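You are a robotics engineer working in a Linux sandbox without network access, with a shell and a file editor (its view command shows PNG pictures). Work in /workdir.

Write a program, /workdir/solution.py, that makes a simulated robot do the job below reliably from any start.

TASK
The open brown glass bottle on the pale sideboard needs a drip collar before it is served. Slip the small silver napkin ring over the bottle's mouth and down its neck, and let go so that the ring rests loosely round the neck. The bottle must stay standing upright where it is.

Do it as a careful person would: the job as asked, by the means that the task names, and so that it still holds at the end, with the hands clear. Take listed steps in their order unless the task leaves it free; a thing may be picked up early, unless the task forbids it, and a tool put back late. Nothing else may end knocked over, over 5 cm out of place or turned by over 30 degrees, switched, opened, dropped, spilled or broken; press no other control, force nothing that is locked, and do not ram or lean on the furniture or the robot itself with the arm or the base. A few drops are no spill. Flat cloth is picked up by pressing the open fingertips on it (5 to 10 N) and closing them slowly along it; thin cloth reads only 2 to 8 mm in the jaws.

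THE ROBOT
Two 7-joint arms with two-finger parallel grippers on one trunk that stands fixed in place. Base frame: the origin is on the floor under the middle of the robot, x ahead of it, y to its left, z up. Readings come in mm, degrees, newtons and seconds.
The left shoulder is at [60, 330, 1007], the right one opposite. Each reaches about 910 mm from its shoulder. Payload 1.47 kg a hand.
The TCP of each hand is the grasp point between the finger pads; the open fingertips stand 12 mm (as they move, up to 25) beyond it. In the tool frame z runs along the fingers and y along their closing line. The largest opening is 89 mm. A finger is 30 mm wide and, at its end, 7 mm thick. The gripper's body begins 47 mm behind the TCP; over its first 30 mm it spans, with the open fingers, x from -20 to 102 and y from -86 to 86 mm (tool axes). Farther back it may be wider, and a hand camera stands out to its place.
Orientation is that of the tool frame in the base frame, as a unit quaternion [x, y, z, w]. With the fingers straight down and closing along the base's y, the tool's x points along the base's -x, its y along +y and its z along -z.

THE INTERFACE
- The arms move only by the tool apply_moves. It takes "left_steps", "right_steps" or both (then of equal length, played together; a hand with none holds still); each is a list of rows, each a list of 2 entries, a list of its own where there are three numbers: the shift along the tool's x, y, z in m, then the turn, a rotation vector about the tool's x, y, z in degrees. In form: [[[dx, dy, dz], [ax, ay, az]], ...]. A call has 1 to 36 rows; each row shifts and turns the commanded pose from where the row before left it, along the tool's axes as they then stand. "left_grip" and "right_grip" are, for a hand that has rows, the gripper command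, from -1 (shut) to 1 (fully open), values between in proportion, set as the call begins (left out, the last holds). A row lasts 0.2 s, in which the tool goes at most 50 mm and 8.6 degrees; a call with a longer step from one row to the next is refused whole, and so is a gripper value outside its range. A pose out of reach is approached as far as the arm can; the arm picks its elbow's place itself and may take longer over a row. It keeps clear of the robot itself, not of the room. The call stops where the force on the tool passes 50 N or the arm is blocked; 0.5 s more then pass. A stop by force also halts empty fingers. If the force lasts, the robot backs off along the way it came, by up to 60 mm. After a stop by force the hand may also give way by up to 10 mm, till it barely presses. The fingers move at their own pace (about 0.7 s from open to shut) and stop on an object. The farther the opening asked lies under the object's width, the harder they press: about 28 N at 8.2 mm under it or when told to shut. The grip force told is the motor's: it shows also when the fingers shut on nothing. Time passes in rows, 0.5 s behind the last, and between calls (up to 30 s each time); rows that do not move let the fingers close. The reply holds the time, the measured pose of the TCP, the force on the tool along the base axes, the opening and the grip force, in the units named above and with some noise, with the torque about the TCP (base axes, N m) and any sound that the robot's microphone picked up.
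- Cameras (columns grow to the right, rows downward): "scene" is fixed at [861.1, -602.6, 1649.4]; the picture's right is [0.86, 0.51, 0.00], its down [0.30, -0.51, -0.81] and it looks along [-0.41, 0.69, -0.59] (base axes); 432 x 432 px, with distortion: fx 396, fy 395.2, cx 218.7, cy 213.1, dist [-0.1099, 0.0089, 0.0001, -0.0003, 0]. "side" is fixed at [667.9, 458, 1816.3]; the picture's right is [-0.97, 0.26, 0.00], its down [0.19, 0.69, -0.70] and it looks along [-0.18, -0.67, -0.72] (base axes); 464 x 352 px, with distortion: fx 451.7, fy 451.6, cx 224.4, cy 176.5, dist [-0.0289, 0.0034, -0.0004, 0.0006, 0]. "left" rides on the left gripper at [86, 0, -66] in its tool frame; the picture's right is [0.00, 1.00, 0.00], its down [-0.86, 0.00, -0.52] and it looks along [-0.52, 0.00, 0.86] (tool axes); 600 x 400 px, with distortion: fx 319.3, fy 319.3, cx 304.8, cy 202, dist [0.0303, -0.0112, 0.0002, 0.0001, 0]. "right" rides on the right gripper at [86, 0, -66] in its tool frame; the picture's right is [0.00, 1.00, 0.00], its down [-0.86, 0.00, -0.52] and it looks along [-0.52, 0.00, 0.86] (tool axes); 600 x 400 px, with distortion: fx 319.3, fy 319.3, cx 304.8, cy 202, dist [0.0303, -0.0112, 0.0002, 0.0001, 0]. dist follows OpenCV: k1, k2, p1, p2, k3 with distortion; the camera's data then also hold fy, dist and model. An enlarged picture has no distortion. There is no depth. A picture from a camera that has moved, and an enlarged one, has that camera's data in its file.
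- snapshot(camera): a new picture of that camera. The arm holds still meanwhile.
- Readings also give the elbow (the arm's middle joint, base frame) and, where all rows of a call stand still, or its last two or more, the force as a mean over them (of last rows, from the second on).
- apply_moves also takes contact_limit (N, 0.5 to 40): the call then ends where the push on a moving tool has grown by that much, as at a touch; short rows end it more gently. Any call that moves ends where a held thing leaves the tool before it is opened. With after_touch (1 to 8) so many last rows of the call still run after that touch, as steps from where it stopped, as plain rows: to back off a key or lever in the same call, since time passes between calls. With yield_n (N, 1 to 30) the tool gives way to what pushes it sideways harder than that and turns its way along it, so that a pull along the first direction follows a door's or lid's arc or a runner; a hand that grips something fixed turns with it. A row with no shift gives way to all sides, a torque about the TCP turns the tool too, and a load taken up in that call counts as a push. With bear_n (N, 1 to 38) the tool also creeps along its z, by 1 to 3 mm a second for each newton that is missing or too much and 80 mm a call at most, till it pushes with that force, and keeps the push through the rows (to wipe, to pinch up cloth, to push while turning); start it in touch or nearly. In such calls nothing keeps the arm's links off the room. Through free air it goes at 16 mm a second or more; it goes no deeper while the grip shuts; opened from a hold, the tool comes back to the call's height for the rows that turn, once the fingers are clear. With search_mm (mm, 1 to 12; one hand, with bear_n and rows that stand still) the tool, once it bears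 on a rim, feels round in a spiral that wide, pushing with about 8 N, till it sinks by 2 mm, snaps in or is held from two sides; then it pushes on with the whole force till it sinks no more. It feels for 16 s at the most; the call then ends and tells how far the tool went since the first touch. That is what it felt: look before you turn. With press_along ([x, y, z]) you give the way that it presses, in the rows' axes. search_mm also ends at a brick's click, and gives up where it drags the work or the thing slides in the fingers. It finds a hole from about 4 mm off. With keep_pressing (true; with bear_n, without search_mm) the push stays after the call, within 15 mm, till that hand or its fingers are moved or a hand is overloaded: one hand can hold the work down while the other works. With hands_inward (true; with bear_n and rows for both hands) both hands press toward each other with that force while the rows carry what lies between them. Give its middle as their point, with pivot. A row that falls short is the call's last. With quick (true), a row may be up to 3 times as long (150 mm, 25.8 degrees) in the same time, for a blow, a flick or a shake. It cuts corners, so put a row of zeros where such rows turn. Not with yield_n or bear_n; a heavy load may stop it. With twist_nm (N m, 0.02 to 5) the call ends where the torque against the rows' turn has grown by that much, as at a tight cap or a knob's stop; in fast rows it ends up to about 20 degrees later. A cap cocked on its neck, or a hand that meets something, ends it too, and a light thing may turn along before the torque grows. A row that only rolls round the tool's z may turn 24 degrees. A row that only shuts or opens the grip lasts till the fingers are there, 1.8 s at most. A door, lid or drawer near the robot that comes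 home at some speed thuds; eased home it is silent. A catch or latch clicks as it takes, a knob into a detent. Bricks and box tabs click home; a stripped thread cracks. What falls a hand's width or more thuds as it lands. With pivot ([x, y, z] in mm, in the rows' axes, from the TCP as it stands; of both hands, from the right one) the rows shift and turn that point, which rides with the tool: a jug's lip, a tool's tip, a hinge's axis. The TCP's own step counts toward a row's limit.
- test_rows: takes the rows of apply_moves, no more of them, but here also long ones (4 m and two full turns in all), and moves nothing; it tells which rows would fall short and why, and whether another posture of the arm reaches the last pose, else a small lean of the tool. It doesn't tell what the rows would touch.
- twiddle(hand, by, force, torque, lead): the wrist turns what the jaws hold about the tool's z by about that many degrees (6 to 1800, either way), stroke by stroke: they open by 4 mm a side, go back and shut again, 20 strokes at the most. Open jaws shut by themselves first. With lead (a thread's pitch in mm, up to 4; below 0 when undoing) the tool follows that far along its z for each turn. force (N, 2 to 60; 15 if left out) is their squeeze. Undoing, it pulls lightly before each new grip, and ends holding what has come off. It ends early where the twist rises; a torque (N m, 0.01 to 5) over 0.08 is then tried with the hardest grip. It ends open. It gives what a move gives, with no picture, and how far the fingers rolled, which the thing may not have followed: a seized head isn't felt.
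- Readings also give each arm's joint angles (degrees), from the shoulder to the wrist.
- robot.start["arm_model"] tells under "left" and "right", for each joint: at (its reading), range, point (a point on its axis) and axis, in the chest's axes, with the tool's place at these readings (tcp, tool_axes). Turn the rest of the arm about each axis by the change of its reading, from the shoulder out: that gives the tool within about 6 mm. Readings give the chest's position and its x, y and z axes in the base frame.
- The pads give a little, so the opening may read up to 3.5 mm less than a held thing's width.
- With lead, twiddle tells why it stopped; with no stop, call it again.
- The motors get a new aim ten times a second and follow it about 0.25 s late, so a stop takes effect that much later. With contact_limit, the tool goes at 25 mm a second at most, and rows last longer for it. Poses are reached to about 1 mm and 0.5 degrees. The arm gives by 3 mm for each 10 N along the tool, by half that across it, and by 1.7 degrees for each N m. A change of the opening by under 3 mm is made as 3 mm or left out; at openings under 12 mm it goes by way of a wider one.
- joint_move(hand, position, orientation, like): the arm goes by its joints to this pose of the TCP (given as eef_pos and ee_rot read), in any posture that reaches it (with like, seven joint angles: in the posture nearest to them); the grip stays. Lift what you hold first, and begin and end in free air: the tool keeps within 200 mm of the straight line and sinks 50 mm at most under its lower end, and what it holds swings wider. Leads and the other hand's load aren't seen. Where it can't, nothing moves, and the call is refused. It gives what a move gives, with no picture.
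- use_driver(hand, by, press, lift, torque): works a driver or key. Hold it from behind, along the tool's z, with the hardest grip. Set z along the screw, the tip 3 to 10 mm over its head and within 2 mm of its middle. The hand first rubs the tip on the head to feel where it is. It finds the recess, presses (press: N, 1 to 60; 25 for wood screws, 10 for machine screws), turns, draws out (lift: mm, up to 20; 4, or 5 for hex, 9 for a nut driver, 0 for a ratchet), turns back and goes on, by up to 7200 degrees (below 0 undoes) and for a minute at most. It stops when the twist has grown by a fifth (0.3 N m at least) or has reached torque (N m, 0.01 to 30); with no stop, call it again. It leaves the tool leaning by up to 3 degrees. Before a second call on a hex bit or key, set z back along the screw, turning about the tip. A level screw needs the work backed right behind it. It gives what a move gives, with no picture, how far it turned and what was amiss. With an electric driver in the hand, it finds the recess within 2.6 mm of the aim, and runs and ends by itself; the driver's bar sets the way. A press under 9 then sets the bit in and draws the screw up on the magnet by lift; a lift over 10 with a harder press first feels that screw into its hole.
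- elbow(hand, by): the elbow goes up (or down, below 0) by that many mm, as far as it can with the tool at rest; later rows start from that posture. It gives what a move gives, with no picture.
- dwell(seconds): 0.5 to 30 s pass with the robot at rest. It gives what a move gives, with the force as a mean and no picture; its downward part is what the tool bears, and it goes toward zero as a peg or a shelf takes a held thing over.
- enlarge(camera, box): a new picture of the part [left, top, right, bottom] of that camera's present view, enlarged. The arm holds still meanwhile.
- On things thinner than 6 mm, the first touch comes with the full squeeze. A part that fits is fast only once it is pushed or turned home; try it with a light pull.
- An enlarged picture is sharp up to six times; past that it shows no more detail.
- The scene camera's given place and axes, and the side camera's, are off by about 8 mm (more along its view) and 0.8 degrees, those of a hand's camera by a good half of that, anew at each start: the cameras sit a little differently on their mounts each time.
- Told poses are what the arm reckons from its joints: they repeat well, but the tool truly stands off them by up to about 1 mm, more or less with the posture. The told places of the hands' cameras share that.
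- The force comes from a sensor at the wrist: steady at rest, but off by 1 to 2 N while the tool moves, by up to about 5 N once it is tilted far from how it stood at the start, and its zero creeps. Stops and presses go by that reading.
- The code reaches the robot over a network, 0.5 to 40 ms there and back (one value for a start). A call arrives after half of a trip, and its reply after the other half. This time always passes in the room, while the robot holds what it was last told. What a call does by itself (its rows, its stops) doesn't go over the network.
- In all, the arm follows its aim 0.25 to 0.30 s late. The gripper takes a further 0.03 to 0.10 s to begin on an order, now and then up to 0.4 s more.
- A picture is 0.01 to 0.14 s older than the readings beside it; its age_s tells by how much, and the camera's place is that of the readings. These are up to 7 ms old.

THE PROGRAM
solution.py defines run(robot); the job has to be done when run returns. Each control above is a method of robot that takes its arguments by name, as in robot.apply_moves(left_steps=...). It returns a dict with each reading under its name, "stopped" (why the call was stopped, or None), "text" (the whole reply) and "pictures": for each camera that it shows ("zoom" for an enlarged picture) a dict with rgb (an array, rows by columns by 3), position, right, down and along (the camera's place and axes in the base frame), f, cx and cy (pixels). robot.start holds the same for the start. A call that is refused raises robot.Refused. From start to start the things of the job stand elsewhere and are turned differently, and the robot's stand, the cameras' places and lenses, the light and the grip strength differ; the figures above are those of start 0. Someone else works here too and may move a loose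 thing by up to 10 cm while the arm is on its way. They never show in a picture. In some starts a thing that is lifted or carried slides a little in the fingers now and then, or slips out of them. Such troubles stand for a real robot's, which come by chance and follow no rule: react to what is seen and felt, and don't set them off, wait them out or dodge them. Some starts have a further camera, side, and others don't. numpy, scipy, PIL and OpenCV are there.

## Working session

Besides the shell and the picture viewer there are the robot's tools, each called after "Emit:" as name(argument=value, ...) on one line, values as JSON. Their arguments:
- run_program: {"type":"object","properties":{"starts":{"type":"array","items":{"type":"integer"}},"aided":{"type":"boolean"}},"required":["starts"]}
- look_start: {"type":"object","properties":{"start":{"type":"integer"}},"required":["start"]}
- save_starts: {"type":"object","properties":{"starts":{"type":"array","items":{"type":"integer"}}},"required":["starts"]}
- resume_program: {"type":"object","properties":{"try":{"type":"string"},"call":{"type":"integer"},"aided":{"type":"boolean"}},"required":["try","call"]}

Start 0 reads:
clock: 0.0
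left_eef_pos: [303.1, 105.1, 1333.9]
left_ee_rot: [0.0, 1.0, 0.0, 0.0]
left_wrist_force: [0.0, 0.0, 0.0]
left_moment: [0.0, 0.0, 0.0]
left_finger_gap: 88.7
left_grip_force: 0.1
left_joint angles: [34.1, -2.1, 8.1, 52.2, 0.4, 129.9, -137.5]
left_elbow: [90.1, 301.0, 1302.1]
right_eef_pos: [268.7, -174.8, 1334.2]
right_ee_rot: [0.001, 1.0, 0.001, 0.001]
right_wrist_force: [0.0, 0.0, 0.0]
right_moment: [0.0, 0.0, 0.0]
right_finger_gap: 88.7
right_grip_force: 0.1
right_joint angles: [52.3, -16.6, -9.5, 66.7, -3.5, 129.5, -138.9]
right_elbow: [46.1, -362.2, 1302.9]
chest position: [-0.1, 0.2, 1007.1]
chest axes: [[1.0, -0.0002, 0.0], [0.0002, 1.0, 0.0], [0.0, 0.0, 1.0]]
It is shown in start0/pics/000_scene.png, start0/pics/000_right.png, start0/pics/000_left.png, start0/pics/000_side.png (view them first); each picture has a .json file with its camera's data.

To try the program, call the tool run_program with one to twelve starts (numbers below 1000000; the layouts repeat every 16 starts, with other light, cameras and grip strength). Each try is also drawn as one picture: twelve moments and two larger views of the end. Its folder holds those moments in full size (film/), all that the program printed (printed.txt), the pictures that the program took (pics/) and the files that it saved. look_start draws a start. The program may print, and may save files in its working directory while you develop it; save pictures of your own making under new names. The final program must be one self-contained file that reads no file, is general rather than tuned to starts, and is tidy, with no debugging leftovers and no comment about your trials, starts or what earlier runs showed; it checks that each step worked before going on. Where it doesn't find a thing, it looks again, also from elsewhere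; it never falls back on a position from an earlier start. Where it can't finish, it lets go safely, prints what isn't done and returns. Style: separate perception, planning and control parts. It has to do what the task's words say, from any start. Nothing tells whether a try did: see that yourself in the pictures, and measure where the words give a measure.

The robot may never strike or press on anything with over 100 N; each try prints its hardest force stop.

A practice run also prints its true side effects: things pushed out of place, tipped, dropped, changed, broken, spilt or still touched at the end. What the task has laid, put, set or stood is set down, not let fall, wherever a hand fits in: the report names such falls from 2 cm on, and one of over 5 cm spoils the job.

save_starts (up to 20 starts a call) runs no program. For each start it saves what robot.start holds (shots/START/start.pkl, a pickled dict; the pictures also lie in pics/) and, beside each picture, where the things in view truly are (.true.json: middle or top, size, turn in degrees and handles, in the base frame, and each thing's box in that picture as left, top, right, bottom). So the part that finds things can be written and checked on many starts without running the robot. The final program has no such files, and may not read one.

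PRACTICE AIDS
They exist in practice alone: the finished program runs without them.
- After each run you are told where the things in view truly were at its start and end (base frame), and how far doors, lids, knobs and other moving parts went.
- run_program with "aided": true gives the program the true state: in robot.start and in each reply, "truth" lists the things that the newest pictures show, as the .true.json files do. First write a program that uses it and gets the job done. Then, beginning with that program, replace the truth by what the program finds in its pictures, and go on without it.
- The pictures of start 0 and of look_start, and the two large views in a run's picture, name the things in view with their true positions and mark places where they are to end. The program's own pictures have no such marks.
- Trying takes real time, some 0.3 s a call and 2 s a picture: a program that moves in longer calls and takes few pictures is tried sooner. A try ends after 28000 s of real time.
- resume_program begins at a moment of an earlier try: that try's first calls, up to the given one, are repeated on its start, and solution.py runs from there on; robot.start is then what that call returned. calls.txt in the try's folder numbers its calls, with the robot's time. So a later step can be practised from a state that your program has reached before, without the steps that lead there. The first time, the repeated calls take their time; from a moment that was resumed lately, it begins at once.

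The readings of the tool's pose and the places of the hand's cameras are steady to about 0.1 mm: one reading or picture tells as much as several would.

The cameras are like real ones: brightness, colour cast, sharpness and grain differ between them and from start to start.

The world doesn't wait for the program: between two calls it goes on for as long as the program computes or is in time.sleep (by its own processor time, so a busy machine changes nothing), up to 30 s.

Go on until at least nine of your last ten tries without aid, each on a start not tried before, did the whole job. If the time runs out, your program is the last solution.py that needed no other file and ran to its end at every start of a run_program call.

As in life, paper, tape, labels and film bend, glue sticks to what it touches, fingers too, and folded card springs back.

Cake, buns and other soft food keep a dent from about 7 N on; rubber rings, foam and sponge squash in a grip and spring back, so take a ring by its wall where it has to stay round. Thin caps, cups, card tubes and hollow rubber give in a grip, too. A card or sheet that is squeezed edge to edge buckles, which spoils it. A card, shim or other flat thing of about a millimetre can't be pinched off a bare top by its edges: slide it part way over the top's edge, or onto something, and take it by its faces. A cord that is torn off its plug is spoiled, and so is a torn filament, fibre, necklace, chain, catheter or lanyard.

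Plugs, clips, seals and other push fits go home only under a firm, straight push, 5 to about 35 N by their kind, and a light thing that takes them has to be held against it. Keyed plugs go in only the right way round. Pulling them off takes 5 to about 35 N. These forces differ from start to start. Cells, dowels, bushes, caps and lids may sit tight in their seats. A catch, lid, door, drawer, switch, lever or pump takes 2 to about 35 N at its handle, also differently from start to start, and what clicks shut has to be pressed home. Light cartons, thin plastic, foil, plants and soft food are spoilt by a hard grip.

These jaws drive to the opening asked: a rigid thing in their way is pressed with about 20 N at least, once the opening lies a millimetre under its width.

```bash
cd /workdir; ls -laR . | head -50; for f in start0/pics/*.json; do echo $f; cat $f; echo; done; nproc; free -g; python3 -c "import sys, numpy, scipy, cv2, PIL; print(sys.version, numpy.__version__, scipy.__version__, cv2.__version__, PIL.__version__)"
```

```text
.:
total 16
drwxr-xr-x  4 agent agent 4096 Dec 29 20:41 .
drwxr-xr-x 22 root  root  4096 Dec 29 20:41 ..
drwxr-xr-x  2 agent agent 4096 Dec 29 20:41 pics
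drwxr-xr-x  3 agent agent 4096 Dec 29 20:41 start0

./pics:
total 8
drwxr-xr-x 2 agent agent 4096 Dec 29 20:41 .
drwxr-xr-x 4 agent agent 4096 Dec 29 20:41 ..

./start0:
total 12
drwxr-xr-x 3 agent agent 4096 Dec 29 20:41 .
drwxr-xr-x 4 agent agent 4096 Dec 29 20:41 ..
drwxr-xr-x 2 agent agent 4096 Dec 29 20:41 pics

./start0/pics:
total 1128
drwxr-xr-x 2 agent agent   4096 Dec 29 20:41 .
drwxr-xr-x 3 agent agent   4096 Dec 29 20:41 ..
-rw-r--r-- 1 agent agent    268 Jan  1  1970 000_left.json
-rw-r--r-- 1 agent agent 324111 Jan  1  1970 000_left.png
-rw-r--r-- 1 agent agent    267 Jan  1  1970 000_right.json
-rw-r--r-- 1 agent agent 309263 Jan  1  1970 000_right.png
-rw-r--r-- 1 agent agent    272 Jan  1  1970 000_scene.json
-rw-r--r-- 1 agent agent 276358 Jan  1  1970 000_scene.png
-rw-r--r-- 1 agent agent    275 Jan  1  1970 000_side.json
-rw-r--r-- 1 agent agent 209593 Jan  1  1970 000_side.png
start0/pics/000_left.json
{"position": [216.8, 105.3, 1399.2], "right": [-0.0012, 1.0, 0.002], "down": [0.8558, -0.0, 0.5172], "along": [0.5172, 0.0023, -0.8558], "f": 319.3, "cx": 304.8, "cy": 202.0, "fy": 319.3, "dist": [0.0303, -0.0112, 0.0002, 0.0001, 0], "model": "radial", "age_s": 0.101}
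start0/pics/000_right.json
{"position": [181.6, -174.3, 1399.3], "right": [0.0004, 1.0, 0.0033], "down": [0.8548, -0.002, 0.519], "along": [0.519, 0.0026, -0.8548], "f": 319.3, "cx": 304.8, "cy": 202.0, "fy": 319.3, "dist": [0.0303, -0.0112, 0.0002, 0.0001, 0], "model": "radial", "age_s": 0.1}
start0/pics/000_scene.json
{"position": [861.1, -602.6, 1649.4], "right": [0.8592, 0.5116, 0.0], "down": [0.3025, -0.508, -0.8065], "along": [-0.4126, 0.693, -0.5912], "f": 396.0, "cx": 218.7, "cy": 213.1, "fy": 395.2, "dist": [-0.1099, 0.0089, 0.0001, -0.0003, 0], "model": "radial", "age_s": 0.11}
start0/pics/000_side.json
{"position": [667.9, 458.0, 1816.3], "right": [-0.9662, 0.2577, 0.0], "down": [0.1852, 0.6942, -0.6956], "along": [-0.1793, -0.6721, -0.7185], "f": 451.7, "cx": 224.4, "cy": 176.5, "fy": 451.6, "dist": [-0.0289, 0.0034, -0.0004, 0.0006, 0], "model": "radial", "age_s": 0.113}
2
               total        used        free      shared  buff/cache   available
Mem:               3           0           3           0           0           3
Swap:              0           0           0
3.13.15 (main, Aug  5 2026, 12:25:43) [GCC 15.3.0] 2.3.5 1.16.1 4.12.0 12.3.0
```

View /workdir/start0/pics/000_scene.png

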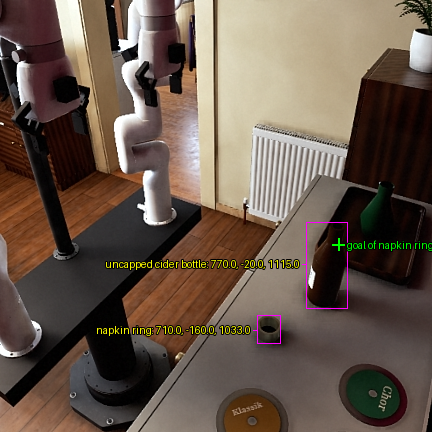

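View /workdir/start0/pics/000_right.png

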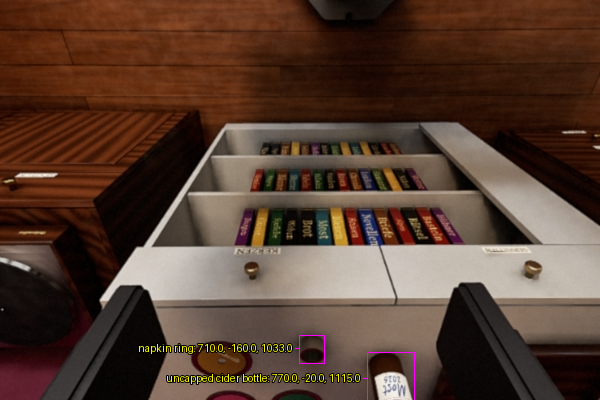

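View /workdir/start0/pics/000_left.png

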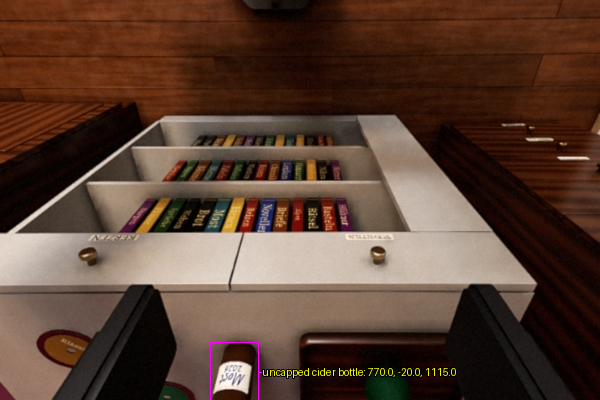

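View /workdir/start0/pics/000_side.png

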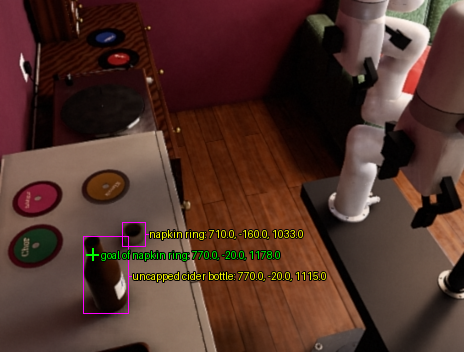

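Emit:
save_starts(starts=[0,1,2,3,4,5,6,7,8,9,10,11,12,13,14,15])

```text
shots/0: start.pkl, pics/000_scene.true.json, pics/000_right.true.json, pics/000_left.true.json, pics/000_side.true.json
shots/1: start.pkl, pics/000_scene.true.json, pics/000_right.true.json, pics/000_left.true.json, pics/000_side.true.json
shots/2: start.pkl, pics/000_scene.true.json, pics/000_right.true.json, pics/000_left.true.json, pics/000_side.true.json
shots/3: start.pkl, pics/000_scene.true.json, pics/000_right.true.json, pics/000_left.true.json, pics/000_side.true.json
shots/4: start.pkl, pics/000_scene.true.json, pics/000_right.true.json, pics/000_left.true.json, pics/000_side.true.json
shots/5: start.pkl, pics/000_scene.true.json, pics/000_right.true.json, pics/000_left.true.json, pics/000_side.true.json
shots/6: start.pkl, pics/000_scene.true.json, pics/000_right.true.json, pics/000_left.true.json, pics/000_side.true.json
shots/7: start.pkl, pics/000_scene.true.json, pics/000_right.true.json, pics/000_left.true.json, pics/000_side.true.json
shots/8: start.pkl, pics/000_scene.true.json, pics/000_right.true.json, pics/000_left.true.json, pics/000_side.true.json
shots/9: start.pkl, pics/000_scene.true.json, pics/000_right.true.json, pics/000_left.true.json, pics/000_side.true.json
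shots/10: start.pkl, pics/000_scene.true.json, pics/000_right.true.json, pics/000_left.true.json, pics/000_side.true.json
shots/11: start.pkl, pics/000_scene.true.json, pics/000_right.true.json, pics/000_left.true.json, pics/000_side.true.json
shots/12: start.pkl, pics/000_scene.true.json, pics/000_right.true.json, pics/000_left.true.json, pics/000_side.true.json
shots/13: start.pkl, pics/000_scene.true.json, pics/000_right.true.json, pics/000_left.true.json, pics/000_side.true.json
shots/14: start.pkl, pics/000_scene.true.json, pics/000_right.true.json, pics/000_left.true.json, pics/000_side.true.json
shots/15: start.pkl, pics/000_scene.true.json, pics/000_right.true.json, pics/000_left.true.json, pics/000_side.true.json
```

```bash
cd /workdir; ls -R shots/0 shots/1; cat shots/0/pics/000_scene.true.json; echo; python3 -c "
import pickle, json
s=pickle.load(open('shots/0/start.pkl','rb'))
for k,v in s.items():
    if k=='pictures':
        for c,p in v.items(): print(c,{a:(b.shape if hasattr(b,'shape') and b.ndim>1 else b) for a,b in p.items()})
    else: print(k,v)
for i in range(16):
    s=pickle.load(open(f'shots/{i}/start.pkl','rb'))
    print(i, s['left_eef_pos'], s['right_eef_pos'], s['chest position'], list(s['pictures']), [ (p['rgb'].shape, p['f']) for p in s['pictures'].values()])
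    print('    ', s['pictures']['scene']['position'], s['pictures']['scene']['along'])
    for t in json.load(open(f'shots/{i}/pics/000_scene.true.json')): print('    ',t)
"
```

```text
shots/0:
pics
start.pkl

shots/0/pics:
000_left.json
000_left.png
000_left.true.json
000_right.json
000_right.png
000_right.true.json
000_scene.json
000_scene.png
000_scene.true.json
000_side.json
000_side.png
000_side.true.json

shots/1:
pics
start.pkl

shots/1/pics:
000_left.json
000_left.png
000_left.true.json
000_right.json
000_right.png
000_right.true.json
000_scene.json
000_scene.png
000_scene.true.json
000_side.json
000_side.png
000_side.true.json
{"time_s": 0.0, "things": [{"name": "napkin ring", "centre": [710.0, -160.0, 1033.0], "size": [44.0, 44.0, 26.0], "yaw": -90.0, "tilt": 0, "foot_top_z": [1020.0, 1046.0], "box": [257, 315, 280, 343]}, {"name": "uncapped cider bottle", "centre": [770.0, -20.0, 1115.0], "size": [64.0, 64.0, 190.0], "yaw": -90.0, "tilt": 0, "foot_top_z": [1020.0, 1210.0], "box": [306, 222, 347, 308]}]}
stopped None
text clock: 0.0
left_eef_pos: [303.1, 105.1, 1333.9]
left_ee_rot: [0.0, 1.0, 0.0, 0.0]
left_wrist_force: [0.0, 0.0, 0.0]
left_moment: [0.0, 0.0, 0.0]
left_finger_gap: 88.7
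left_grip_force: 0.1
left_joint angles: [34.1, -2.1, 8.1, 52.2, 0.4, 129.9, -137.5]
left_elbow: [90.1, 301.0, 1302.1]
right_eef_pos: [268.7, -174.8, 1334.2]
right_ee_rot: [0.001, 1.0, 0.001, 0.001]
right_wrist_force: [0.0, 0.0, 0.0]
right_moment: [0.0, 0.0, 0.0]
right_finger_gap: 88.7
right_grip_force: 0.1
right_joint angles: [52.3, -16.6, -9.5, 66.7, -3.5, 129.5, -138.9]
right_elbow: [46.1, -362.2, 1302.9]
chest position: [-0.1, 0.2, 1007.1]
chest axes: [[1.0, -0.0002, 0.0], [0.0002, 1.0, 0.0], [0.0, 0.0, 1.0]]
clock 0.0
left_eef_pos [303.1, 105.1, 1333.9]
left_ee_rot [0.0, 1.0, 0.0, 0.0]
left_wrist_force [0.0, 0.0, 0.0]
left_moment [0.0, 0.0, 0.0]
left_finger_gap 88.7
left_grip_force 0.1
left_joint angles [34.1, -2.1, 8.1, 52.2, 0.4, 129.9, -137.5]
left_elbow [90.1, 301.0, 1302.1]
right_eef_pos [268.7, -174.8, 1334.2]
right_ee_rot [0.001, 1.0, 0.001, 0.001]
right_wrist_force [0.0, 0.0, 0.0]
right_moment [0.0, 0.0, 0.0]
right_finger_gap 88.7
right_grip_force 0.1
right_joint angles [52.3, -16.6, -9.5, 66.7, -3.5, 129.5, -138.9]
right_elbow [46.1, -362.2, 1302.9]
chest position [-0.1, 0.2, 1007.1]
chest axes [[1.0, -0.0002, 0.0], [0.0002, 1.0, 0.0], [0.0, 0.0, 1.0]]
scene {'position': array([ 861.1, -602.6, 1649.4]), 'right': array([0.8592, 0.5116, 0.    ]), 'down': array([ 0.3025, -0.508 , -0.8065]), 'along': array([-0.4126,  0.693 , -0.5912]), 'f': 396.0, 'cx': 218.7, 'cy': 213.1, 'fy': 395.2, 'dist': array([-1.099e-01,  8.900e-03,  1.000e-04, -3.000e-04,  0.000e+00]), 'model': 'radial', 'age_s': 0.11, 'rgb': (432, 432, 3)}
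right {'position': array([ 181.6, -174.3, 1399.3]), 'right': array([4.0e-04, 1.0e+00, 3.3e-03]), 'down': array([ 0.8548, -0.002 ,  0.519 ]), 'along': array([ 0.519 ,  0.0026, -0.8548]), 'f': 319.3, 'cx': 304.8, 'cy': 202.0, 'fy': 319.3, 'dist': array([ 0.0303, -0.0112,  0.0002,  0.0001,  0.    ]), 'model': 'radial', 'age_s': 0.1, 'rgb': (400, 600, 3)}
left {'position': array([ 216.8,  105.3, 1399.2]), 'right': array([-0.0012,  1.    ,  0.002 ]), 'down': array([ 0.8558, -0.    ,  0.5172]), 'along': array([ 0.5172,  0.0023, -0.8558]), 'f': 319.3, 'cx': 304.8, 'cy': 202.0, 'fy': 319.3, 'dist': array([ 0.0303, -0.0112,  0.0002,  0.0001,  0.    ]), 'model': 'radial', 'age_s': 0.101, 'rgb': (400, 600, 3)}
side {'position': array([ 667.9,  458. , 1816.3]), 'right': array([-0.9662,  0.2577,  0.    ]), 'down': array([ 0.1852,  0.6942, -0.6956]), 'along': array([-0.1793, -0.6721, -0.7185]), 'f': 451.7, 'cx': 224.4, 'cy': 176.5, 'fy': 451.6, 'dist': array([-0.0289,  0.0034, -0.0004,  0.0006,  0.    ]), 'model': 'radial', 'age_s': 0.113, 'rgb': (352, 464, 3)}
arm_model {'left': {'at': [34.14, -2.07, 8.11, 52.18, 0.36, 129.9, -137.52], 'range': [[-175.0, 175.0], [-116.0, 118.0], [-175.0, 175.0], [-3.0, 181.0], [-175.0, 175.0], [-95.0, 178.0], [-175.0, 175.0]], 'point': [[60.0, 330.0, 0.0], [60.0, 330.0, 0.0], [51.2, 335.9, 292.8], [90.1, 300.7, 294.7], [246.9, 156.3, 573.7], [246.9, 156.3, 573.7], [303.0, 105.0, 476.7]], 'axis': [[0.0, 0.0, -1.0], [0.5612, 0.8277, 0.0], [0.0299, -0.0203, -0.9993], [0.6722, 0.7403, 0.0051], [-0.566, 0.5184, -0.641], [0.6752, 0.7376, 0.0003], [0.0002, -0.0005, 1.0]], 'slides': [False, False, False, False, False, False, False], 'tcp': [302.9, 105.1, 326.9], 'tool_axes': [[-1.0, -0.0002, 0.0002], [-0.0002, 1.0, 0.0005], [-0.0002, 0.0005, -1.0]]}, 'right':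 {'at': [52.31, -16.58, -9.46, 66.65, -3.47, 129.52, -138.91], 'range': [[-175.0, 175.0], [-116.0, 118.0], [-175.0, 175.0], [-3.0, 181.0], [-175.0, 175.0], [-95.0, 178.0], [-175.0, 175.0]], 'point': [[60.0, -330.0, 0.0], [60.0, -330.0, 0.0], [8.9, -396.2, 280.8], [46.1, -362.2, 295.6], [210.9, -225.1, 573.8], [210.9, -225.1, 573.8], [268.4, -175.1, 476.9]], 'axis': [[0.0, 0.0, 1.0], [-0.7913, 0.6114, 0.0], [-0.1745, -0.2258, 0.9584], [-0.6842, 0.7278, 0.0469], [0.581, 0.5051, 0.6383], [-0.6563, 0.7545, 0.0004], [0.0016, 0.0019, -1.0]], 'slides': [False, False, False, False, False, False, False], 'tcp': [268.6, -174.8, 327.1], 'tool_axes': [[-1.0, 0.0013, -0.0016], [0.0013, 1.0, 0.0019], [0.0016, 0.0019, -1.0]]}}
0 [303.1, 105.1, 1333.9] [268.7, -174.8, 1334.2] [-0.1, 0.2, 1007.1] ['scene', 'right', 'left', 'side'] [((432, 432, 3), 396.0), ((400, 600, 3), 319.3), ((400, 600, 3), 319.3), ((352, 464, 3), 451.7)]
     [ 861.1 -602.6 1649.4] [-0.4126  0.693  -0.5912]
     time_s
     things
1 [304.8, 99.3, 1334.1] [293.6, -128.2, 1333.9] [0.1, -0.0, 1006.9] ['scene', 'right', 'left', 'side'] [((432, 432, 3), 517.2), ((400, 600, 3), 319.3), ((400, 600, 3), 319.3), ((352, 464, 3), 470.2)]
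     [ 647.   854.2 1895.8] [-0.1273 -0.7999 -0.5865]
     time_s
     things
2 [284.4, 147.0, 1333.7] [289.5, -137.7, 1333.8] [0.0, -0.0, 1007.0] ['scene', 'right', 'left', 'side'] [((432, 432, 3), 429.1), ((400, 600, 3), 319.3), ((400, 600, 3), 319.3), ((352, 464, 3), 462.8)]
     [ 544.9 -457.5 1840.5] [-0.0603  0.634  -0.771 ]
     time_s
     things
3 [288.5, 139.3, 1334.3] [311.9, -76.0, 1332.8] [-0.1, -0.1, 1006.8] ['scene', 'right', 'left', 'side'] [((432, 432, 3), 443.8), ((400, 600, 3), 319.3), ((400, 600, 3), 319.3), ((352, 464, 3), 470.2)]
     [ 788.3 -507.6 1685.3] [-0.3496  0.7252 -0.5932]
     time_s
     things
4 [309.9, 82.2, 1334.1] [263.0, -183.1, 1334.0] [-0.1, 0.1, 1007.1] ['scene', 'right', 'left', 'side'] [((432, 432, 3), 446.9), ((400, 600, 3), 319.3), ((400, 600, 3), 319.3), ((352, 464, 3), 470.2)]
     [ 750.   433.  1769.2] [-0.33   -0.6522 -0.6825]
     time_s
     things
5 [290.4, 136.5, 1333.8] [284.8, -147.6, 1333.1] [0.2, -0.1, 1006.9] ['scene', 'right', 'left', 'side'] [((432, 432, 3), 396.2), ((400, 600, 3), 319.3), ((400, 600, 3), 319.3), ((352, 464, 3), 470.2)]
     [ 874.2 -546.  1686.4] [-0.4207  0.6808 -0.5996]
     time_s
     things
6 [314.8, 59.0, 1333.5] [277.4, -160.6, 1334.1] [0.0, 0.1, 1006.8] ['scene', 'right', 'left', 'side'] [((432, 432, 3), 404.4), ((400, 600, 3), 319.3), ((400, 600, 3), 319.3), ((352, 464, 3), 470.2)]
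     [ 720.7  313.1 1872.7] [-0.2463 -0.5401 -0.8047]
     time_s
     things
7 [327.1, 329.8, 1229.5] [264.9, -179.2, 1333.8] [-0.1, 0.1, 1007.0] ['scene', 'right', 'left', 'side'] [((432, 432, 3), 517.2), ((400, 600, 3), 319.3), ((400, 600, 3), 319.3), ((352, 464, 3), 470.2)]
     [ 598.5  639.7 1788.8] [-0.1955 -0.7326 -0.6519]
     time_s
     things
8 [295.4, 125.4, 1334.3] [291.7, -131.9, 1333.7] [0.1, -0.0, 1007.0] ['scene', 'right', 'left', 'side'] [((432, 432, 3), 441.5), ((400, 600, 3), 319.3), ((400, 600, 3), 319.3), ((352, 464, 3), 470.2)]
     [ 715.   498.8 1772.1] [-0.2832 -0.6534 -0.702 ]
     time_s
     things
9 [303.0, 106.0, 1334.0] [289.0, -138.1, 1334.4] [0.1, -0.0, 1007.2] ['scene', 'right', 'left', 'side'] [((432, 432, 3), 517.2), ((400, 600, 3), 319.3), ((400, 600, 3), 319.3), ((352, 464, 3), 408.5)]
     [ 760.2  700.6 2008.8] [-0.2692 -0.6638 -0.6978]
     time_s
     things
10 [295.1, 123.8, 1334.3] [291.1, -134.3, 1333.0] [-0.1, 0.0, 1007.0] ['scene', 'right', 'left', 'side'] [((432, 432, 3), 429.1), ((400, 600, 3), 319.3), ((400, 600, 3), 319.3), ((352, 464, 3), 415.6)]
     [ 665.1  604.3 1644.3] [-0.2219 -0.8303 -0.5113]
     time_s
     things
11 [305.5, 92.6, 1334.0] [269.8, -172.0, 1334.1] [0.1, 0.0, 1007.0] ['scene', 'right', 'left', 'side'] [((432, 432, 3), 469.0), ((400, 600, 3), 319.3), ((400, 600, 3), 319.3), ((352, 464, 3), 470.2)]
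     [ 677.7  496.  1702. ] [-0.2776 -0.743  -0.609 ]
     time_s
     things
12 [314.1, 66.5, 1334.2] [261.9, -183.3, 1334.1] [0.2, -0.1, 1007.1] ['scene', 'right', 'left', 'side'] [((432, 432, 3), 423.7), ((400, 600, 3), 319.3), ((400, 600, 3), 319.3), ((352, 464, 3), 470.2)]
     [ 887.9 -395.8 1842.4] [-0.4284  0.4167 -0.8018]
     time_s
     things
13 [301.8, 107.8, 1334.1] [292.0, -132.9, 1333.9] [-0.0, -0.0, 1007.0] ['scene', 'right', 'left', 'side'] [((432, 432, 3), 517.2), ((400, 600, 3), 319.3), ((400, 600, 3), 319.3), ((352, 464, 3), 470.2)]
     [ 798.9 -915.7 1812.2] [-0.2669  0.8147 -0.5149]
     time_s
     things
14 [301.2, 109.7, 1334.1] [280.4, -154.5, 1333.9] [0.1, 0.1, 1007.0] ['scene', 'right', 'left', 'side'] [((432, 432, 3), 466.3), ((400, 600, 3), 319.3), ((400, 600, 3), 319.3), ((352, 464, 3), 470.2)]
     [ 568.9  547.5 1684.3] [-0.131  -0.8216 -0.5549]
     time_s
     things
15 [288.0, 140.9, 1333.5] [313.2, -67.9, 1333.7] [0.0, 0.1, 1006.8] ['scene', 'right', 'left', 'side'] [((432, 432, 3), 485.7), ((400, 600, 3), 319.3), ((400, 600, 3), 319.3), ((352, 464, 3), 470.2)]
     [ 615.6 -462.7 1766.5] [-0.1716  0.7009 -0.6923]
     time_s
     things
```

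```bash
cd /workdir; python3 -c "
import pickle, json, numpy as np, cv2
for i in range(16):
    seen={}
    for c in ['scene','side','left','right']:
        for t in json.load(open(f'shots/{i}/pics/000_{c}.true.json'))['things']:
            seen.setdefault(t['name'],[t,[]])[1].append(c)
    for n,(t,cs) in seen.items(): print(i,n,t['centre'],t['size'],t['yaw'],t['tilt'],t['foot_top_z'],cs)
for name,cam in [('scene','scene'),('side','side')]:
  for k in range(2):
    ims=[]
    for i in range(8*k,8*k+8):
        im=pickle.load(open(f'shots/{i}/start.pkl','rb'))['pictures'][cam]['rgb'][:,:,::-1].copy()
        cv2.putText(im,str(i),(5,20),0,0.7,(0,255,255),2)
        ims.append(im)
    cv2.imwrite(f'/tmp/{name}{k}.png',np.vstack([np.hstack(ims[:4]),np.hstack(ims[4:])]))
"
```

```text
0 napkin ring [710.0, -160.0, 1033.0] [44.0, 44.0, 26.0] -90.0 0 [1020.0, 1046.0] ['scene', 'side', 'left', 'right']
0 uncapped cider bottle [770.0, -20.0, 1115.0] [64.0, 64.0, 190.0] -90.0 0 [1020.0, 1210.0] ['scene', 'side', 'left', 'right']
1 napkin ring [660.0, -110.0, 1033.0] [44.0, 44.0, 26.0] -90.0 0 [1020.0, 1046.0] ['scene', 'side', 'left', 'right']
1 uncapped cider bottle [720.0, 30.0, 1115.0] [64.0, 64.0, 190.0] -90.0 0 [1020.0, 1210.0] ['scene', 'side', 'left', 'right']
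2 napkin ring [660.0, -60.0, 1033.0] [44.0, 44.0, 26.0] -90.0 0 [1020.0, 1046.0] ['scene', 'side', 'left', 'right']
2 uncapped cider bottle [720.0, 80.0, 1115.0] [64.0, 64.0, 190.0] -90.0 0 [1020.0, 1210.0] ['scene', 'side', 'left', 'right']
3 napkin ring [660.0, -10.0, 1033.0] [44.0, 44.0, 26.0] -90.0 0 [1020.0, 1046.0] ['scene', 'side', 'left', 'right']
3 uncapped cider bottle [720.0, 130.0, 1115.0] [64.0, 64.0, 190.0] -90.0 0 [1020.0, 1210.0] ['scene', 'side', 'left', 'right']
4 napkin ring [660.0, -160.0, 1033.0] [44.0, 44.0, 26.0] -90.0 0 [1020.0, 1046.0] ['scene', 'side', 'left', 'right']
4 uncapped cider bottle [720.0, -20.0, 1115.0] [64.0, 64.0, 190.0] -90.0 0 [1020.0, 1210.0] ['scene', 'side', 'left', 'right']
5 napkin ring [710.0, -60.0, 1033.0] [44.0, 44.0, 26.0] -90.0 0 [1020.0, 1046.0] ['scene', 'side', 'left', 'right']
5 uncapped cider bottle [770.0, 80.0, 1115.0] [64.0, 64.0, 190.0] -90.0 0 [1020.0, 1210.0] ['scene', 'side', 'left', 'right']
6 napkin ring [710.0, -210.0, 1033.0] [44.0, 44.0, 26.0] -90.0 0 [1020.0, 1046.0] ['scene', 'side', 'left', 'right']
6 uncapped cider bottle [770.0, -70.0, 1115.0] [64.0, 64.0, 190.0] -90.0 0 [1020.0, 1210.0] ['scene', 'side', 'left', 'right']
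7 napkin ring [560.0, -210.0, 1033.0] [44.0, 44.0, 26.0] -90.0 0 [1020.0, 1046.0] ['scene', 'side', 'left', 'right']
7 uncapped cider bottle [620.0, -70.0, 1115.0] [64.0, 64.0, 190.0] -90.0 0 [1020.0, 1210.0] ['scene', 'side', 'left', 'right']
7 bud vase [670.0, 200.0, 1096.0] [84.0, 84.0, 140.0] -90.0 0 [1026.0, 1166.0] ['scene', 'side', 'left', 'right']
7 serving tray [670.0, 200.0, 1032.0] [320.0, 220.0, 25.0] -90.0 0 [1020.0, 1045.0] ['scene', 'side', 'left', 'right']Traceback (most recent call last):
  File "<string>", line 8, in <module>
    for n,(t,cs) in seen.items(): print(i,n,t['centre'],t['size'],t['yaw'],t['tilt'],t['foot_top_z'],cs)
                                                        ~^^^^^^^^
KeyError: 'size'
```

View /tmp/scene0.png

```text
The path /tmp/scene0.png does not exist. Please provide a valid path.
```

View /tmp/scene1.png

```text
The path /tmp/scene1.png does not exist. Please provide a valid path.
```

```bash
cd /workdir; python3 -c "
import pickle, json, numpy as np, cv2
for i in range(7,16):
    seen={}
    for c in ['scene','side','left','right']:
        for t in json.load(open(f'shots/{i}/pics/000_{c}.true.json'))['things']:
            seen.setdefault(t['name'],[t,[]])[1].append(c)
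    for n,(t,cs) in seen.items(): print(i,{k:v for k,v in t.items() if k!='box'},cs)
for name,cam in [('scene','scene'),('side','side')]:
  for k in range(2):
    ims=[]
    for i in range(8*k,8*k+8):
        im=pickle.load(open(f'shots/{i}/start.pkl','rb'))['pictures'][cam]['rgb'][:,:,::-1].copy()
        cv2.putText(im,str(i),(5,20),0,0.7,(0,255,255),2)
        ims.append(im)
    cv2.imwrite(f'/tmp/{name}{k}.png',np.vstack([np.hstack(ims[:4]),np.hstack(ims[4:])]))
"
```

```text
7 {'name': 'napkin ring', 'centre': [560.0, -210.0, 1033.0], 'size': [44.0, 44.0, 26.0], 'yaw': -90.0, 'tilt': 0, 'foot_top_z': [1020.0, 1046.0]} ['scene', 'side', 'left', 'right']
7 {'name': 'uncapped cider bottle', 'centre': [620.0, -70.0, 1115.0], 'size': [64.0, 64.0, 190.0], 'yaw': -90.0, 'tilt': 0, 'foot_top_z': [1020.0, 1210.0]} ['scene', 'side', 'left', 'right']
7 {'name': 'bud vase', 'centre': [670.0, 200.0, 1096.0], 'size': [84.0, 84.0, 140.0], 'yaw': -90.0, 'tilt': 0, 'foot_top_z': [1026.0, 1166.0]} ['scene', 'side', 'left', 'right']
7 {'name': 'serving tray', 'centre': [670.0, 200.0, 1032.0], 'size': [320.0, 220.0, 25.0], 'yaw': -90.0, 'tilt': 0, 'foot_top_z': [1020.0, 1045.0]} ['scene', 'side', 'left', 'right']
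7 {'name': 'white sideboard napkin drawer', 'centre': [587.0, 175.0, 934.0], 'handles': [[424.0, 175.0, 970.0]], 'moves': 'slides', 'axis': [-1.0, 0.0, 0.0], 'now': 0.0, 'shut_open': [0.0, 296.0]} ['scene', 'side', 'left', 'right']
8 {'name': 'napkin ring', 'centre': [660.0, -60.0, 1033.0], 'size': [44.0, 44.0, 26.0], 'yaw': -90.0, 'tilt': 0, 'foot_top_z': [1020.0, 1046.0]} ['scene', 'side', 'left', 'right']
8 {'name': 'uncapped cider bottle', 'centre': [720.0, 80.0, 1115.0], 'size': [64.0, 64.0, 190.0], 'yaw': -90.0, 'tilt': 0, 'foot_top_z': [1020.0, 1210.0]} ['scene', 'side', 'left', 'right']
9 {'name': 'napkin ring', 'centre': [610.0, -110.0, 1033.0], 'size': [44.0, 44.0, 26.0], 'yaw': -90.0, 'tilt': 0, 'foot_top_z': [1020.0, 1046.0]} ['scene', 'side', 'left', 'right']
9 {'name': 'uncapped cider bottle', 'centre': [670.0, 30.0, 1115.0], 'size': [64.0, 64.0, 190.0], 'yaw': -90.0, 'tilt': 0, 'foot_top_z': [1020.0, 1210.0]} ['scene', 'side', 'left', 'right']
10 {'name': 'napkin ring', 'centre': [660.0, -110.0, 1033.0], 'size': [44.0, 44.0, 26.0], 'yaw': -90.0, 'tilt': 0, 'foot_top_z': [1020.0, 1046.0]} ['scene', 'side', 'left', 'right']
10 {'name': 'uncapped cider bottle', 'centre': [720.0, 30.0, 1115.0], 'size': [64.0, 64.0, 190.0], 'yaw': -90.0, 'tilt': 0, 'foot_top_z': [1020.0, 1210.0]} ['scene', 'side', 'left', 'right']
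11 {'name': 'napkin ring', 'centre': [610.0, -160.0, 1033.0], 'size': [44.0, 44.0, 26.0], 'yaw': -90.0, 'tilt': 0, 'foot_top_z': [1020.0, 1046.0]} ['scene', 'side', 'left', 'right']
11 {'name': 'uncapped cider bottle', 'centre': [670.0, -20.0, 1115.0], 'size': [64.0, 64.0, 190.0], 'yaw': -90.0, 'tilt': 0, 'foot_top_z': [1020.0, 1210.0]} ['scene', 'side', 'left', 'right']
12 {'name': 'napkin ring', 'centre': [710.0, -160.0, 1033.0], 'size': [44.0, 44.0, 26.0], 'yaw': -90.0, 'tilt': 0, 'foot_top_z': [1020.0, 1046.0]} ['scene', 'side', 'left', 'right']
12 {'name': 'uncapped cider bottle', 'centre': [770.0, -20.0, 1115.0], 'size': [64.0, 64.0, 190.0], 'yaw': -90.0, 'tilt': 0, 'foot_top_z': [1020.0, 1210.0]} ['scene', 'side', 'left', 'right']
13 {'name': 'napkin ring', 'centre': [660.0, -60.0, 1033.0], 'size': [44.0, 44.0, 26.0], 'yaw': -90.0, 'tilt': 0, 'foot_top_z': [1020.0, 1046.0]} ['scene', 'side', 'left', 'right']
13 {'name': 'uncapped cider bottle', 'centre': [720.0, 80.0, 1115.0], 'size': [64.0, 64.0, 190.0], 'yaw': -90.0, 'tilt': 0, 'foot_top_z': [1020.0, 1210.0]} ['scene', 'side', 'left', 'right']
14 {'name': 'napkin ring', 'centre': [610.0, -160.0, 1033.0], 'size': [44.0, 44.0, 26.0], 'yaw': -90.0, 'tilt': 0, 'foot_top_z': [1020.0, 1046.0]} ['scene', 'side', 'left', 'right']
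14 {'name': 'uncapped cider bottle', 'centre': [670.0, -20.0, 1115.0], 'size': [64.0, 64.0, 190.0], 'yaw': -90.0, 'tilt': 0, 'foot_top_z': [1020.0, 1210.0]} ['scene', 'side', 'left', 'right']
15 {'name': 'napkin ring', 'centre': [610.0, -10.0, 1033.0], 'size': [44.0, 44.0, 26.0], 'yaw': -90.0, 'tilt': 0, 'foot_top_z': [1020.0, 1046.0]} ['scene', 'side', 'left', 'right']
15 {'name': 'uncapped cider bottle', 'centre': [670.0, 130.0, 1115.0], 'size': [64.0, 64.0, 190.0], 'yaw': -90.0, 'tilt': 0, 'foot_top_z': [1020.0, 1210.0]} ['scene', 'side', 'left', 'right']
```

View /tmp/scene0.png

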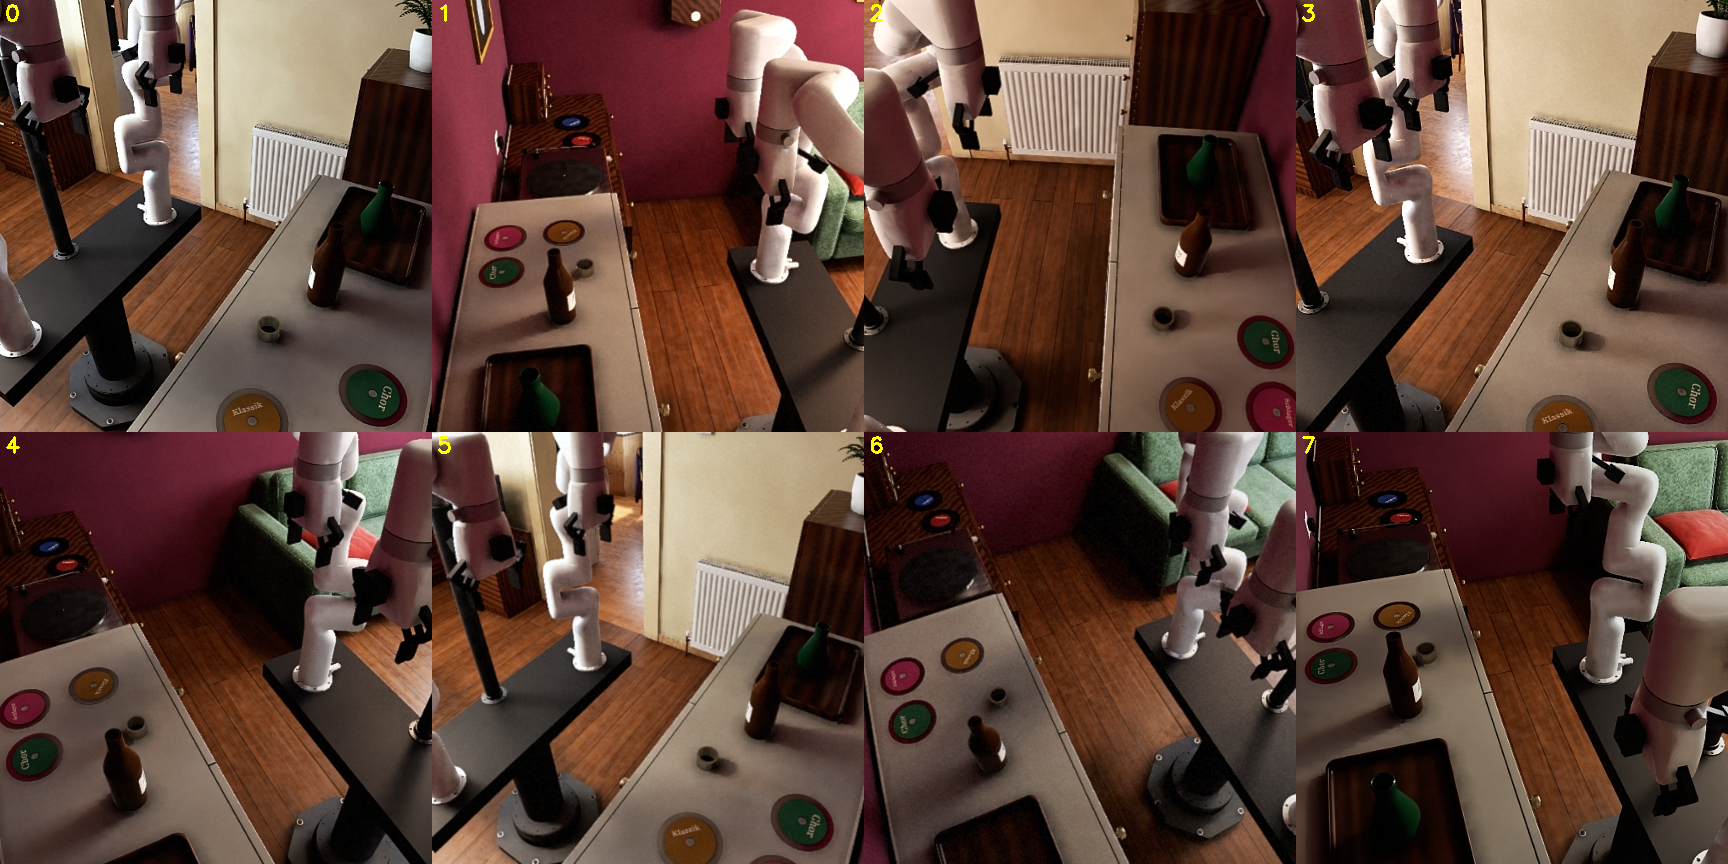

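View /tmp/scene1.png

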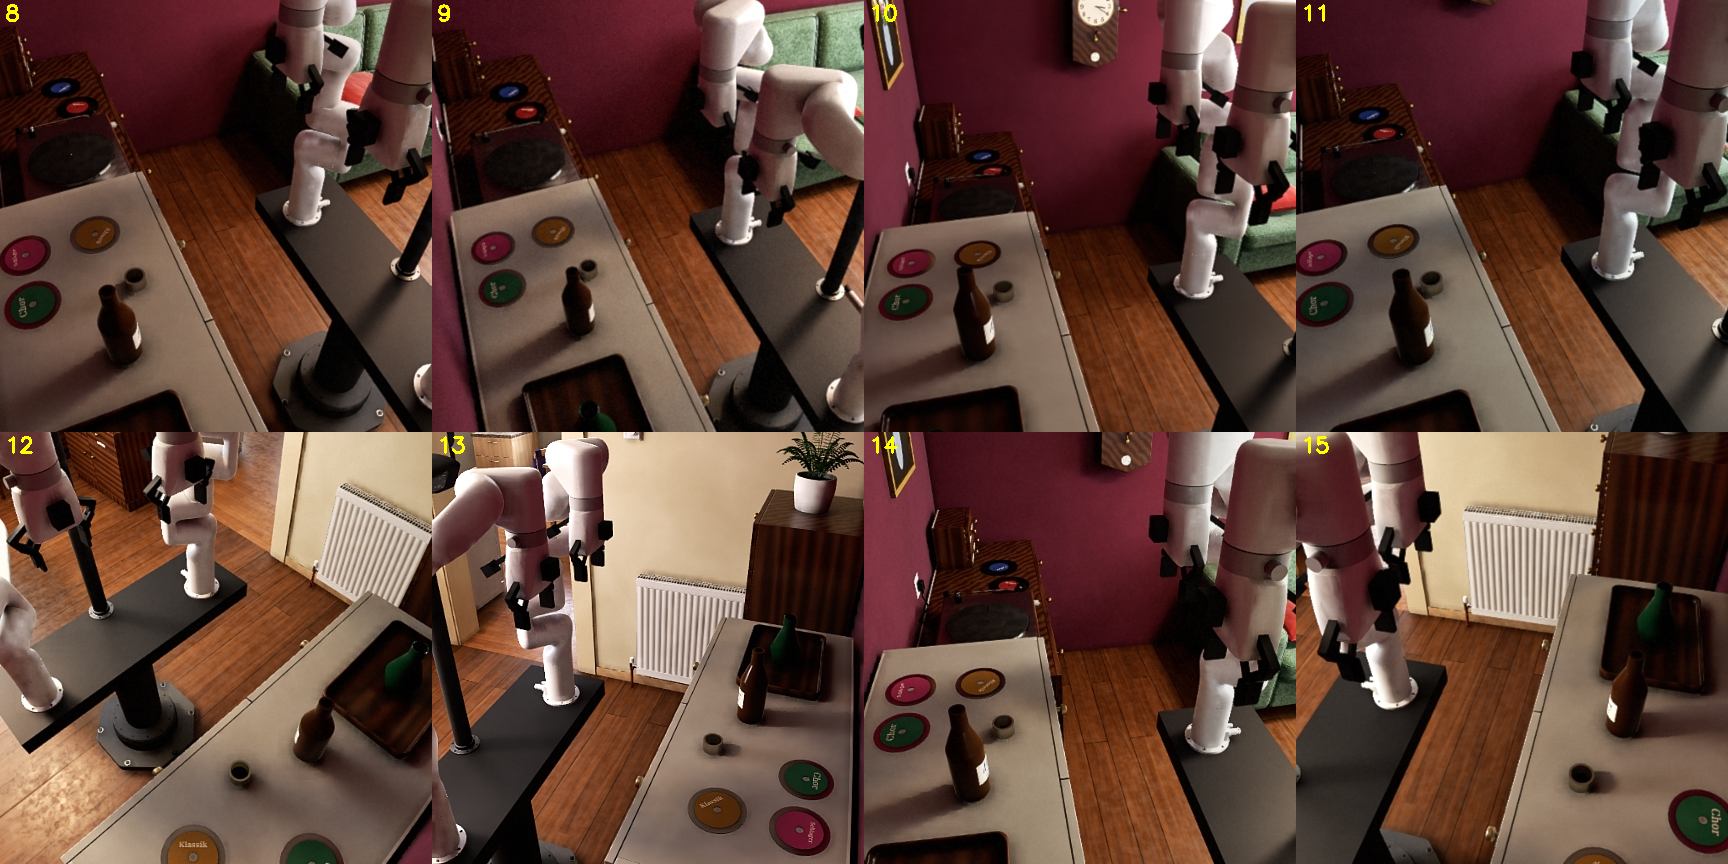

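```bash
mkdir -p /workdir/dev && cd /workdir && cat > dev/kin.py <<'EOF'
import numpy as np, pickle, json
from scipy.spatial.transform import Rotation as Rot
def tool_frame(yaw, pitch):
    c,s=np.cos(np.radians(yaw)),np.sin(np.radians(yaw)); p=np.radians(pitch)
    r=np.array([c,s,0]); up=np.array([0,0,1.])
    z=r*np.sin(p)-up*np.cos(p); x=r*np.cos(p)+up*np.sin(p)
    return np.column_stack([x,np.cross(z,x),z])
def wrist_dist(sh,p,R):
    w=p-246.8*R[:,2]
    d=w-sh; d-= R[:,2]*(d@R[:,2]); d/=np.linalg.norm(d)
    return np.linalg.norm(w-76*d-sh)
if __name__=='__main__':
    for i in range(16):
        T={t['name']:t for t in json.load(open(f'shots/{i}/pics/000_scene.true.json'))['things']}
        r=np.array(T['napkin ring']['centre']); b=np.array(T['uncapped cider bottle']['centre'])
        out=[]
        for h,sh in (('R',np.array([60,-330,1007.])),('L',np.array([60,330,1007.]))):
            for pitch in (50,60,70):
                ds=[]
                for p in (np.r_[r[:2],1047],np.r_[b[:2],1265]):
                    yaw=np.degrees(np.arctan2(*(p-sh)[1::-1]))
                    ds.append(int(wrist_dist(sh,p,tool_frame(yaw,pitch))))
                out.append(f'{h}{pitch}:{ds}')
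        print(i,r[:2],b[:2],*out)
EOF
python3 dev/kin.py
cat > solution.py <<'EOF'
import numpy as np, pickle
from scipy.spatial.transform import Rotation as Rot, Slerp
def tool_frame(yaw, pitch):
    c,s=np.cos(np.radians(yaw)),np.sin(np.radians(yaw)); p=np.radians(pitch)
    r=np.array([c,s,0]); up=np.array([0,0,1.])
    z=r*np.sin(p)-up*np.cos(p); x=r*np.cos(p)+up*np.sin(p)
    return np.column_stack([x,np.cross(z,x),z])
class Arm:
    def __init__(s,robot,hand):
        s.robot=robot; s.hand=hand; s.last=robot.start
    @property
    def p(s): return np.array(s.last[s.hand+'_eef_pos'])
    @property
    def R(s): return Rot.from_quat(s.last[s.hand+'_ee_rot']).as_matrix()
    def rows(s,p,R,step=40,turn=8):
        p0,R0=s.p,s.R
        rv=Rot.from_matrix(R0.T@R).as_rotvec()
        n=int(max(1,np.ceil(np.linalg.norm(p-p0)/step),np.ceil(np.degrees(np.linalg.norm(rv))/turn)))
        rows=[]
        for i in range(n):
            Ri=R0@Rot.from_rotvec(rv*i/n).as_matrix()
            rows.append([list(Ri.T@(p-p0)/n/1000),list(np.degrees(rv/n))])
        return rows
    def go(s,rows,grip=None,**kw):
        kw[s.hand+'_steps']=rows
        if grip is not None: kw[s.hand+'_grip']=grip
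        s.last=s.robot.apply_moves(**kw)
        print('---',s.last['stopped'],s.p,s.last[s.hand+'_joint angles'],s.last[s.hand+'_wrist_force'],s.last[s.hand+'_finger_gap'],list(s.last['pictures']),s.last['clock'])
        return s.last
    def move(s,p,R,grip=None,step=40,**kw):
        r=s.go(s.rows(np.array(p,float),R,step),grip,**kw)
        print('   err',np.round(s.p-p,1),np.round(np.degrees(Rot.from_matrix(s.R.T@R).as_rotvec()),2))
        return r
def run(robot):
    T={t['name']:t for t in robot.start['truth']} if isinstance(robot.start['truth'],list) else {t['name']:t for t in robot.start['truth']['things']}
    ring=np.array(T['napkin ring']['centre']); bot=np.array(T['uncapped cider bottle']['centre'])
    a=Arm(robot,'right'); sh=np.array([60,-330,1007.])
    r=a.go([[[0,0,0],[0,0,20]]]*8)
    print(r['text']); print(r.keys())
    yaw=np.degrees(np.arctan2(*(ring-sh)[1::-1]))
    R=tool_frame(yaw,60); d=np.array([np.cos(np.radians(yaw)),np.sin(np.radians(yaw)),0])
    t=robot.test_rows(right_steps=a.rows(np.r_[ring[:2],1300]-150*d,R)); print(t)
    a.move(np.r_[ring[:2],1300]-150*d,R)
    r=robot.snapshot(camera='right'); print(r['text'], r.keys())
    a.move(np.r_[ring[:2],1130]-60*d,R)
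    robot.snapshot(camera='right')
    a.move(np.r_[ring[:2],1049]-7*d,R,step=15)
    robot.snapshot(camera='right')
    r=a.go([[[0,0,0],[0,0,0]]],grip=-1)
    print(r['text'])
    robot.snapshot(camera='right')
    r=robot.enlarge(camera='scene',box=[230,290,310,370]); print(r['text']); print({k:v for k,v in r['pictures']['zoom'].items() if k!='rgb'}, r['pictures']['zoom']['rgb'].shape)
    a.move(np.r_[ring[:2],1265]-7*d,R,step=25)
    robot.snapshot(camera='right')
    yaw=np.degrees(np.arctan2(*(bot-sh)[1::-1]))
    R=tool_frame(yaw,60); d=np.array([np.cos(np.radians(yaw)),np.sin(np.radians(yaw)),0])
    a.move(np.r_[bot[:2],1265]-60*d,R,step=25)
    robot.snapshot(camera='right')
    a.move(np.r_[bot[:2],1250]-7*d,R,step=15)
    robot.snapshot(camera='right')
    r=robot.enlarge(camera='scene',box=[290,180,400,290])
    a.move(np.r_[bot[:2],1190]-7*d,R,step=5,contact_limit=3)
    print(a.last['text'])
    robot.snapshot(camera='right')
    a.go([[[0,0,0],[0,0,0]]],grip=1)
    robot.snapshot(camera='right')
    a.move(a.p-90*d+[0,0,30],R,step=15)
    robot.snapshot(camera='right')
    r=robot.enlarge(camera='scene',box=[290,200,400,310])
EOF
```

```text
0 [ 710. -160.] [770. -20.] R50:[456, 645] R60:[431, 610] R70:[417, 583] L50:[592, 659] L60:[570, 625] L70:[558, 598]
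1 [ 660. -110.] [720.  30.] R50:[425, 626] R60:[399, 591] R70:[384, 563] L50:[525, 604] L60:[501, 568] L70:[489, 539]
2 [660. -60.] [720.  80.] R50:[442, 647] R60:[417, 612] R70:[403, 585] L50:[497, 589] L60:[474, 552] L70:[460, 523]
3 [660. -10.] [720. 130.] R50:[463, 670] R60:[439, 636] R70:[425, 610] L50:[473, 576] L60:[448, 539] L70:[434, 509]
4 [ 660. -160.] [720. -20.] R50:[410, 608] R60:[384, 572] R70:[369, 543] L50:[554, 622] L60:[531, 587] L70:[519, 559]
5 [710. -60.] [770.  80.] R50:[486, 683] R60:[462, 649] R70:[449, 623] L50:[538, 627] L60:[515, 592] L70:[502, 564]
6 [ 710. -210.] [770. -70.] R50:[445, 630] R60:[420, 594] R70:[406, 567] L50:[623, 679] L60:[601, 645] L70:[589, 619]
7 [ 560. -210.] [620. -70.] R50:[309, 522] R60:[280, 483] R70:[261, 450] L50:[517, 575] L60:[493, 538] L70:[480, 508]
8 [660. -60.] [720.  80.] R50:[442, 647] R60:[417, 612] R70:[403, 585] L50:[497, 589] L60:[474, 552] L70:[460, 523]
9 [ 610. -110.] [670.  30.] R50:[381, 591] R60:[354, 555] R70:[338, 525] L50:[487, 568] L60:[463, 531] L70:[449, 501]
10 [ 660. -110.] [720.  30.] R50:[425, 626] R60:[399, 591] R70:[384, 563] L50:[525, 604] L60:[501, 568] L70:[489, 539]
11 [ 610. -160.] [670. -20.] R50:[365, 572] R60:[338, 535] R70:[322, 505] L50:[518, 587] L60:[494, 550] L70:[481, 521]
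12 [ 710. -160.] [770. -20.] R50:[456, 645] R60:[431, 610] R70:[417, 583] L50:[592, 659] L60:[570, 625] L70:[558, 598]
13 [660. -60.] [720.  80.] R50:[442, 647] R60:[417, 612] R70:[403, 585] L50:[497, 589] L60:[474, 552] L70:[460, 523]
14 [ 610. -160.] [670. -20.] R50:[365, 572] R60:[338, 535] R70:[322, 505] L50:[518, 587] L60:[494, 550] L70:[481, 521]
15 [610. -10.] [670. 130.] R50:[422, 636] R60:[396, 601] R70:[382, 574] L50:[432, 540] L60:[406, 501] L70:[392, 470]
```

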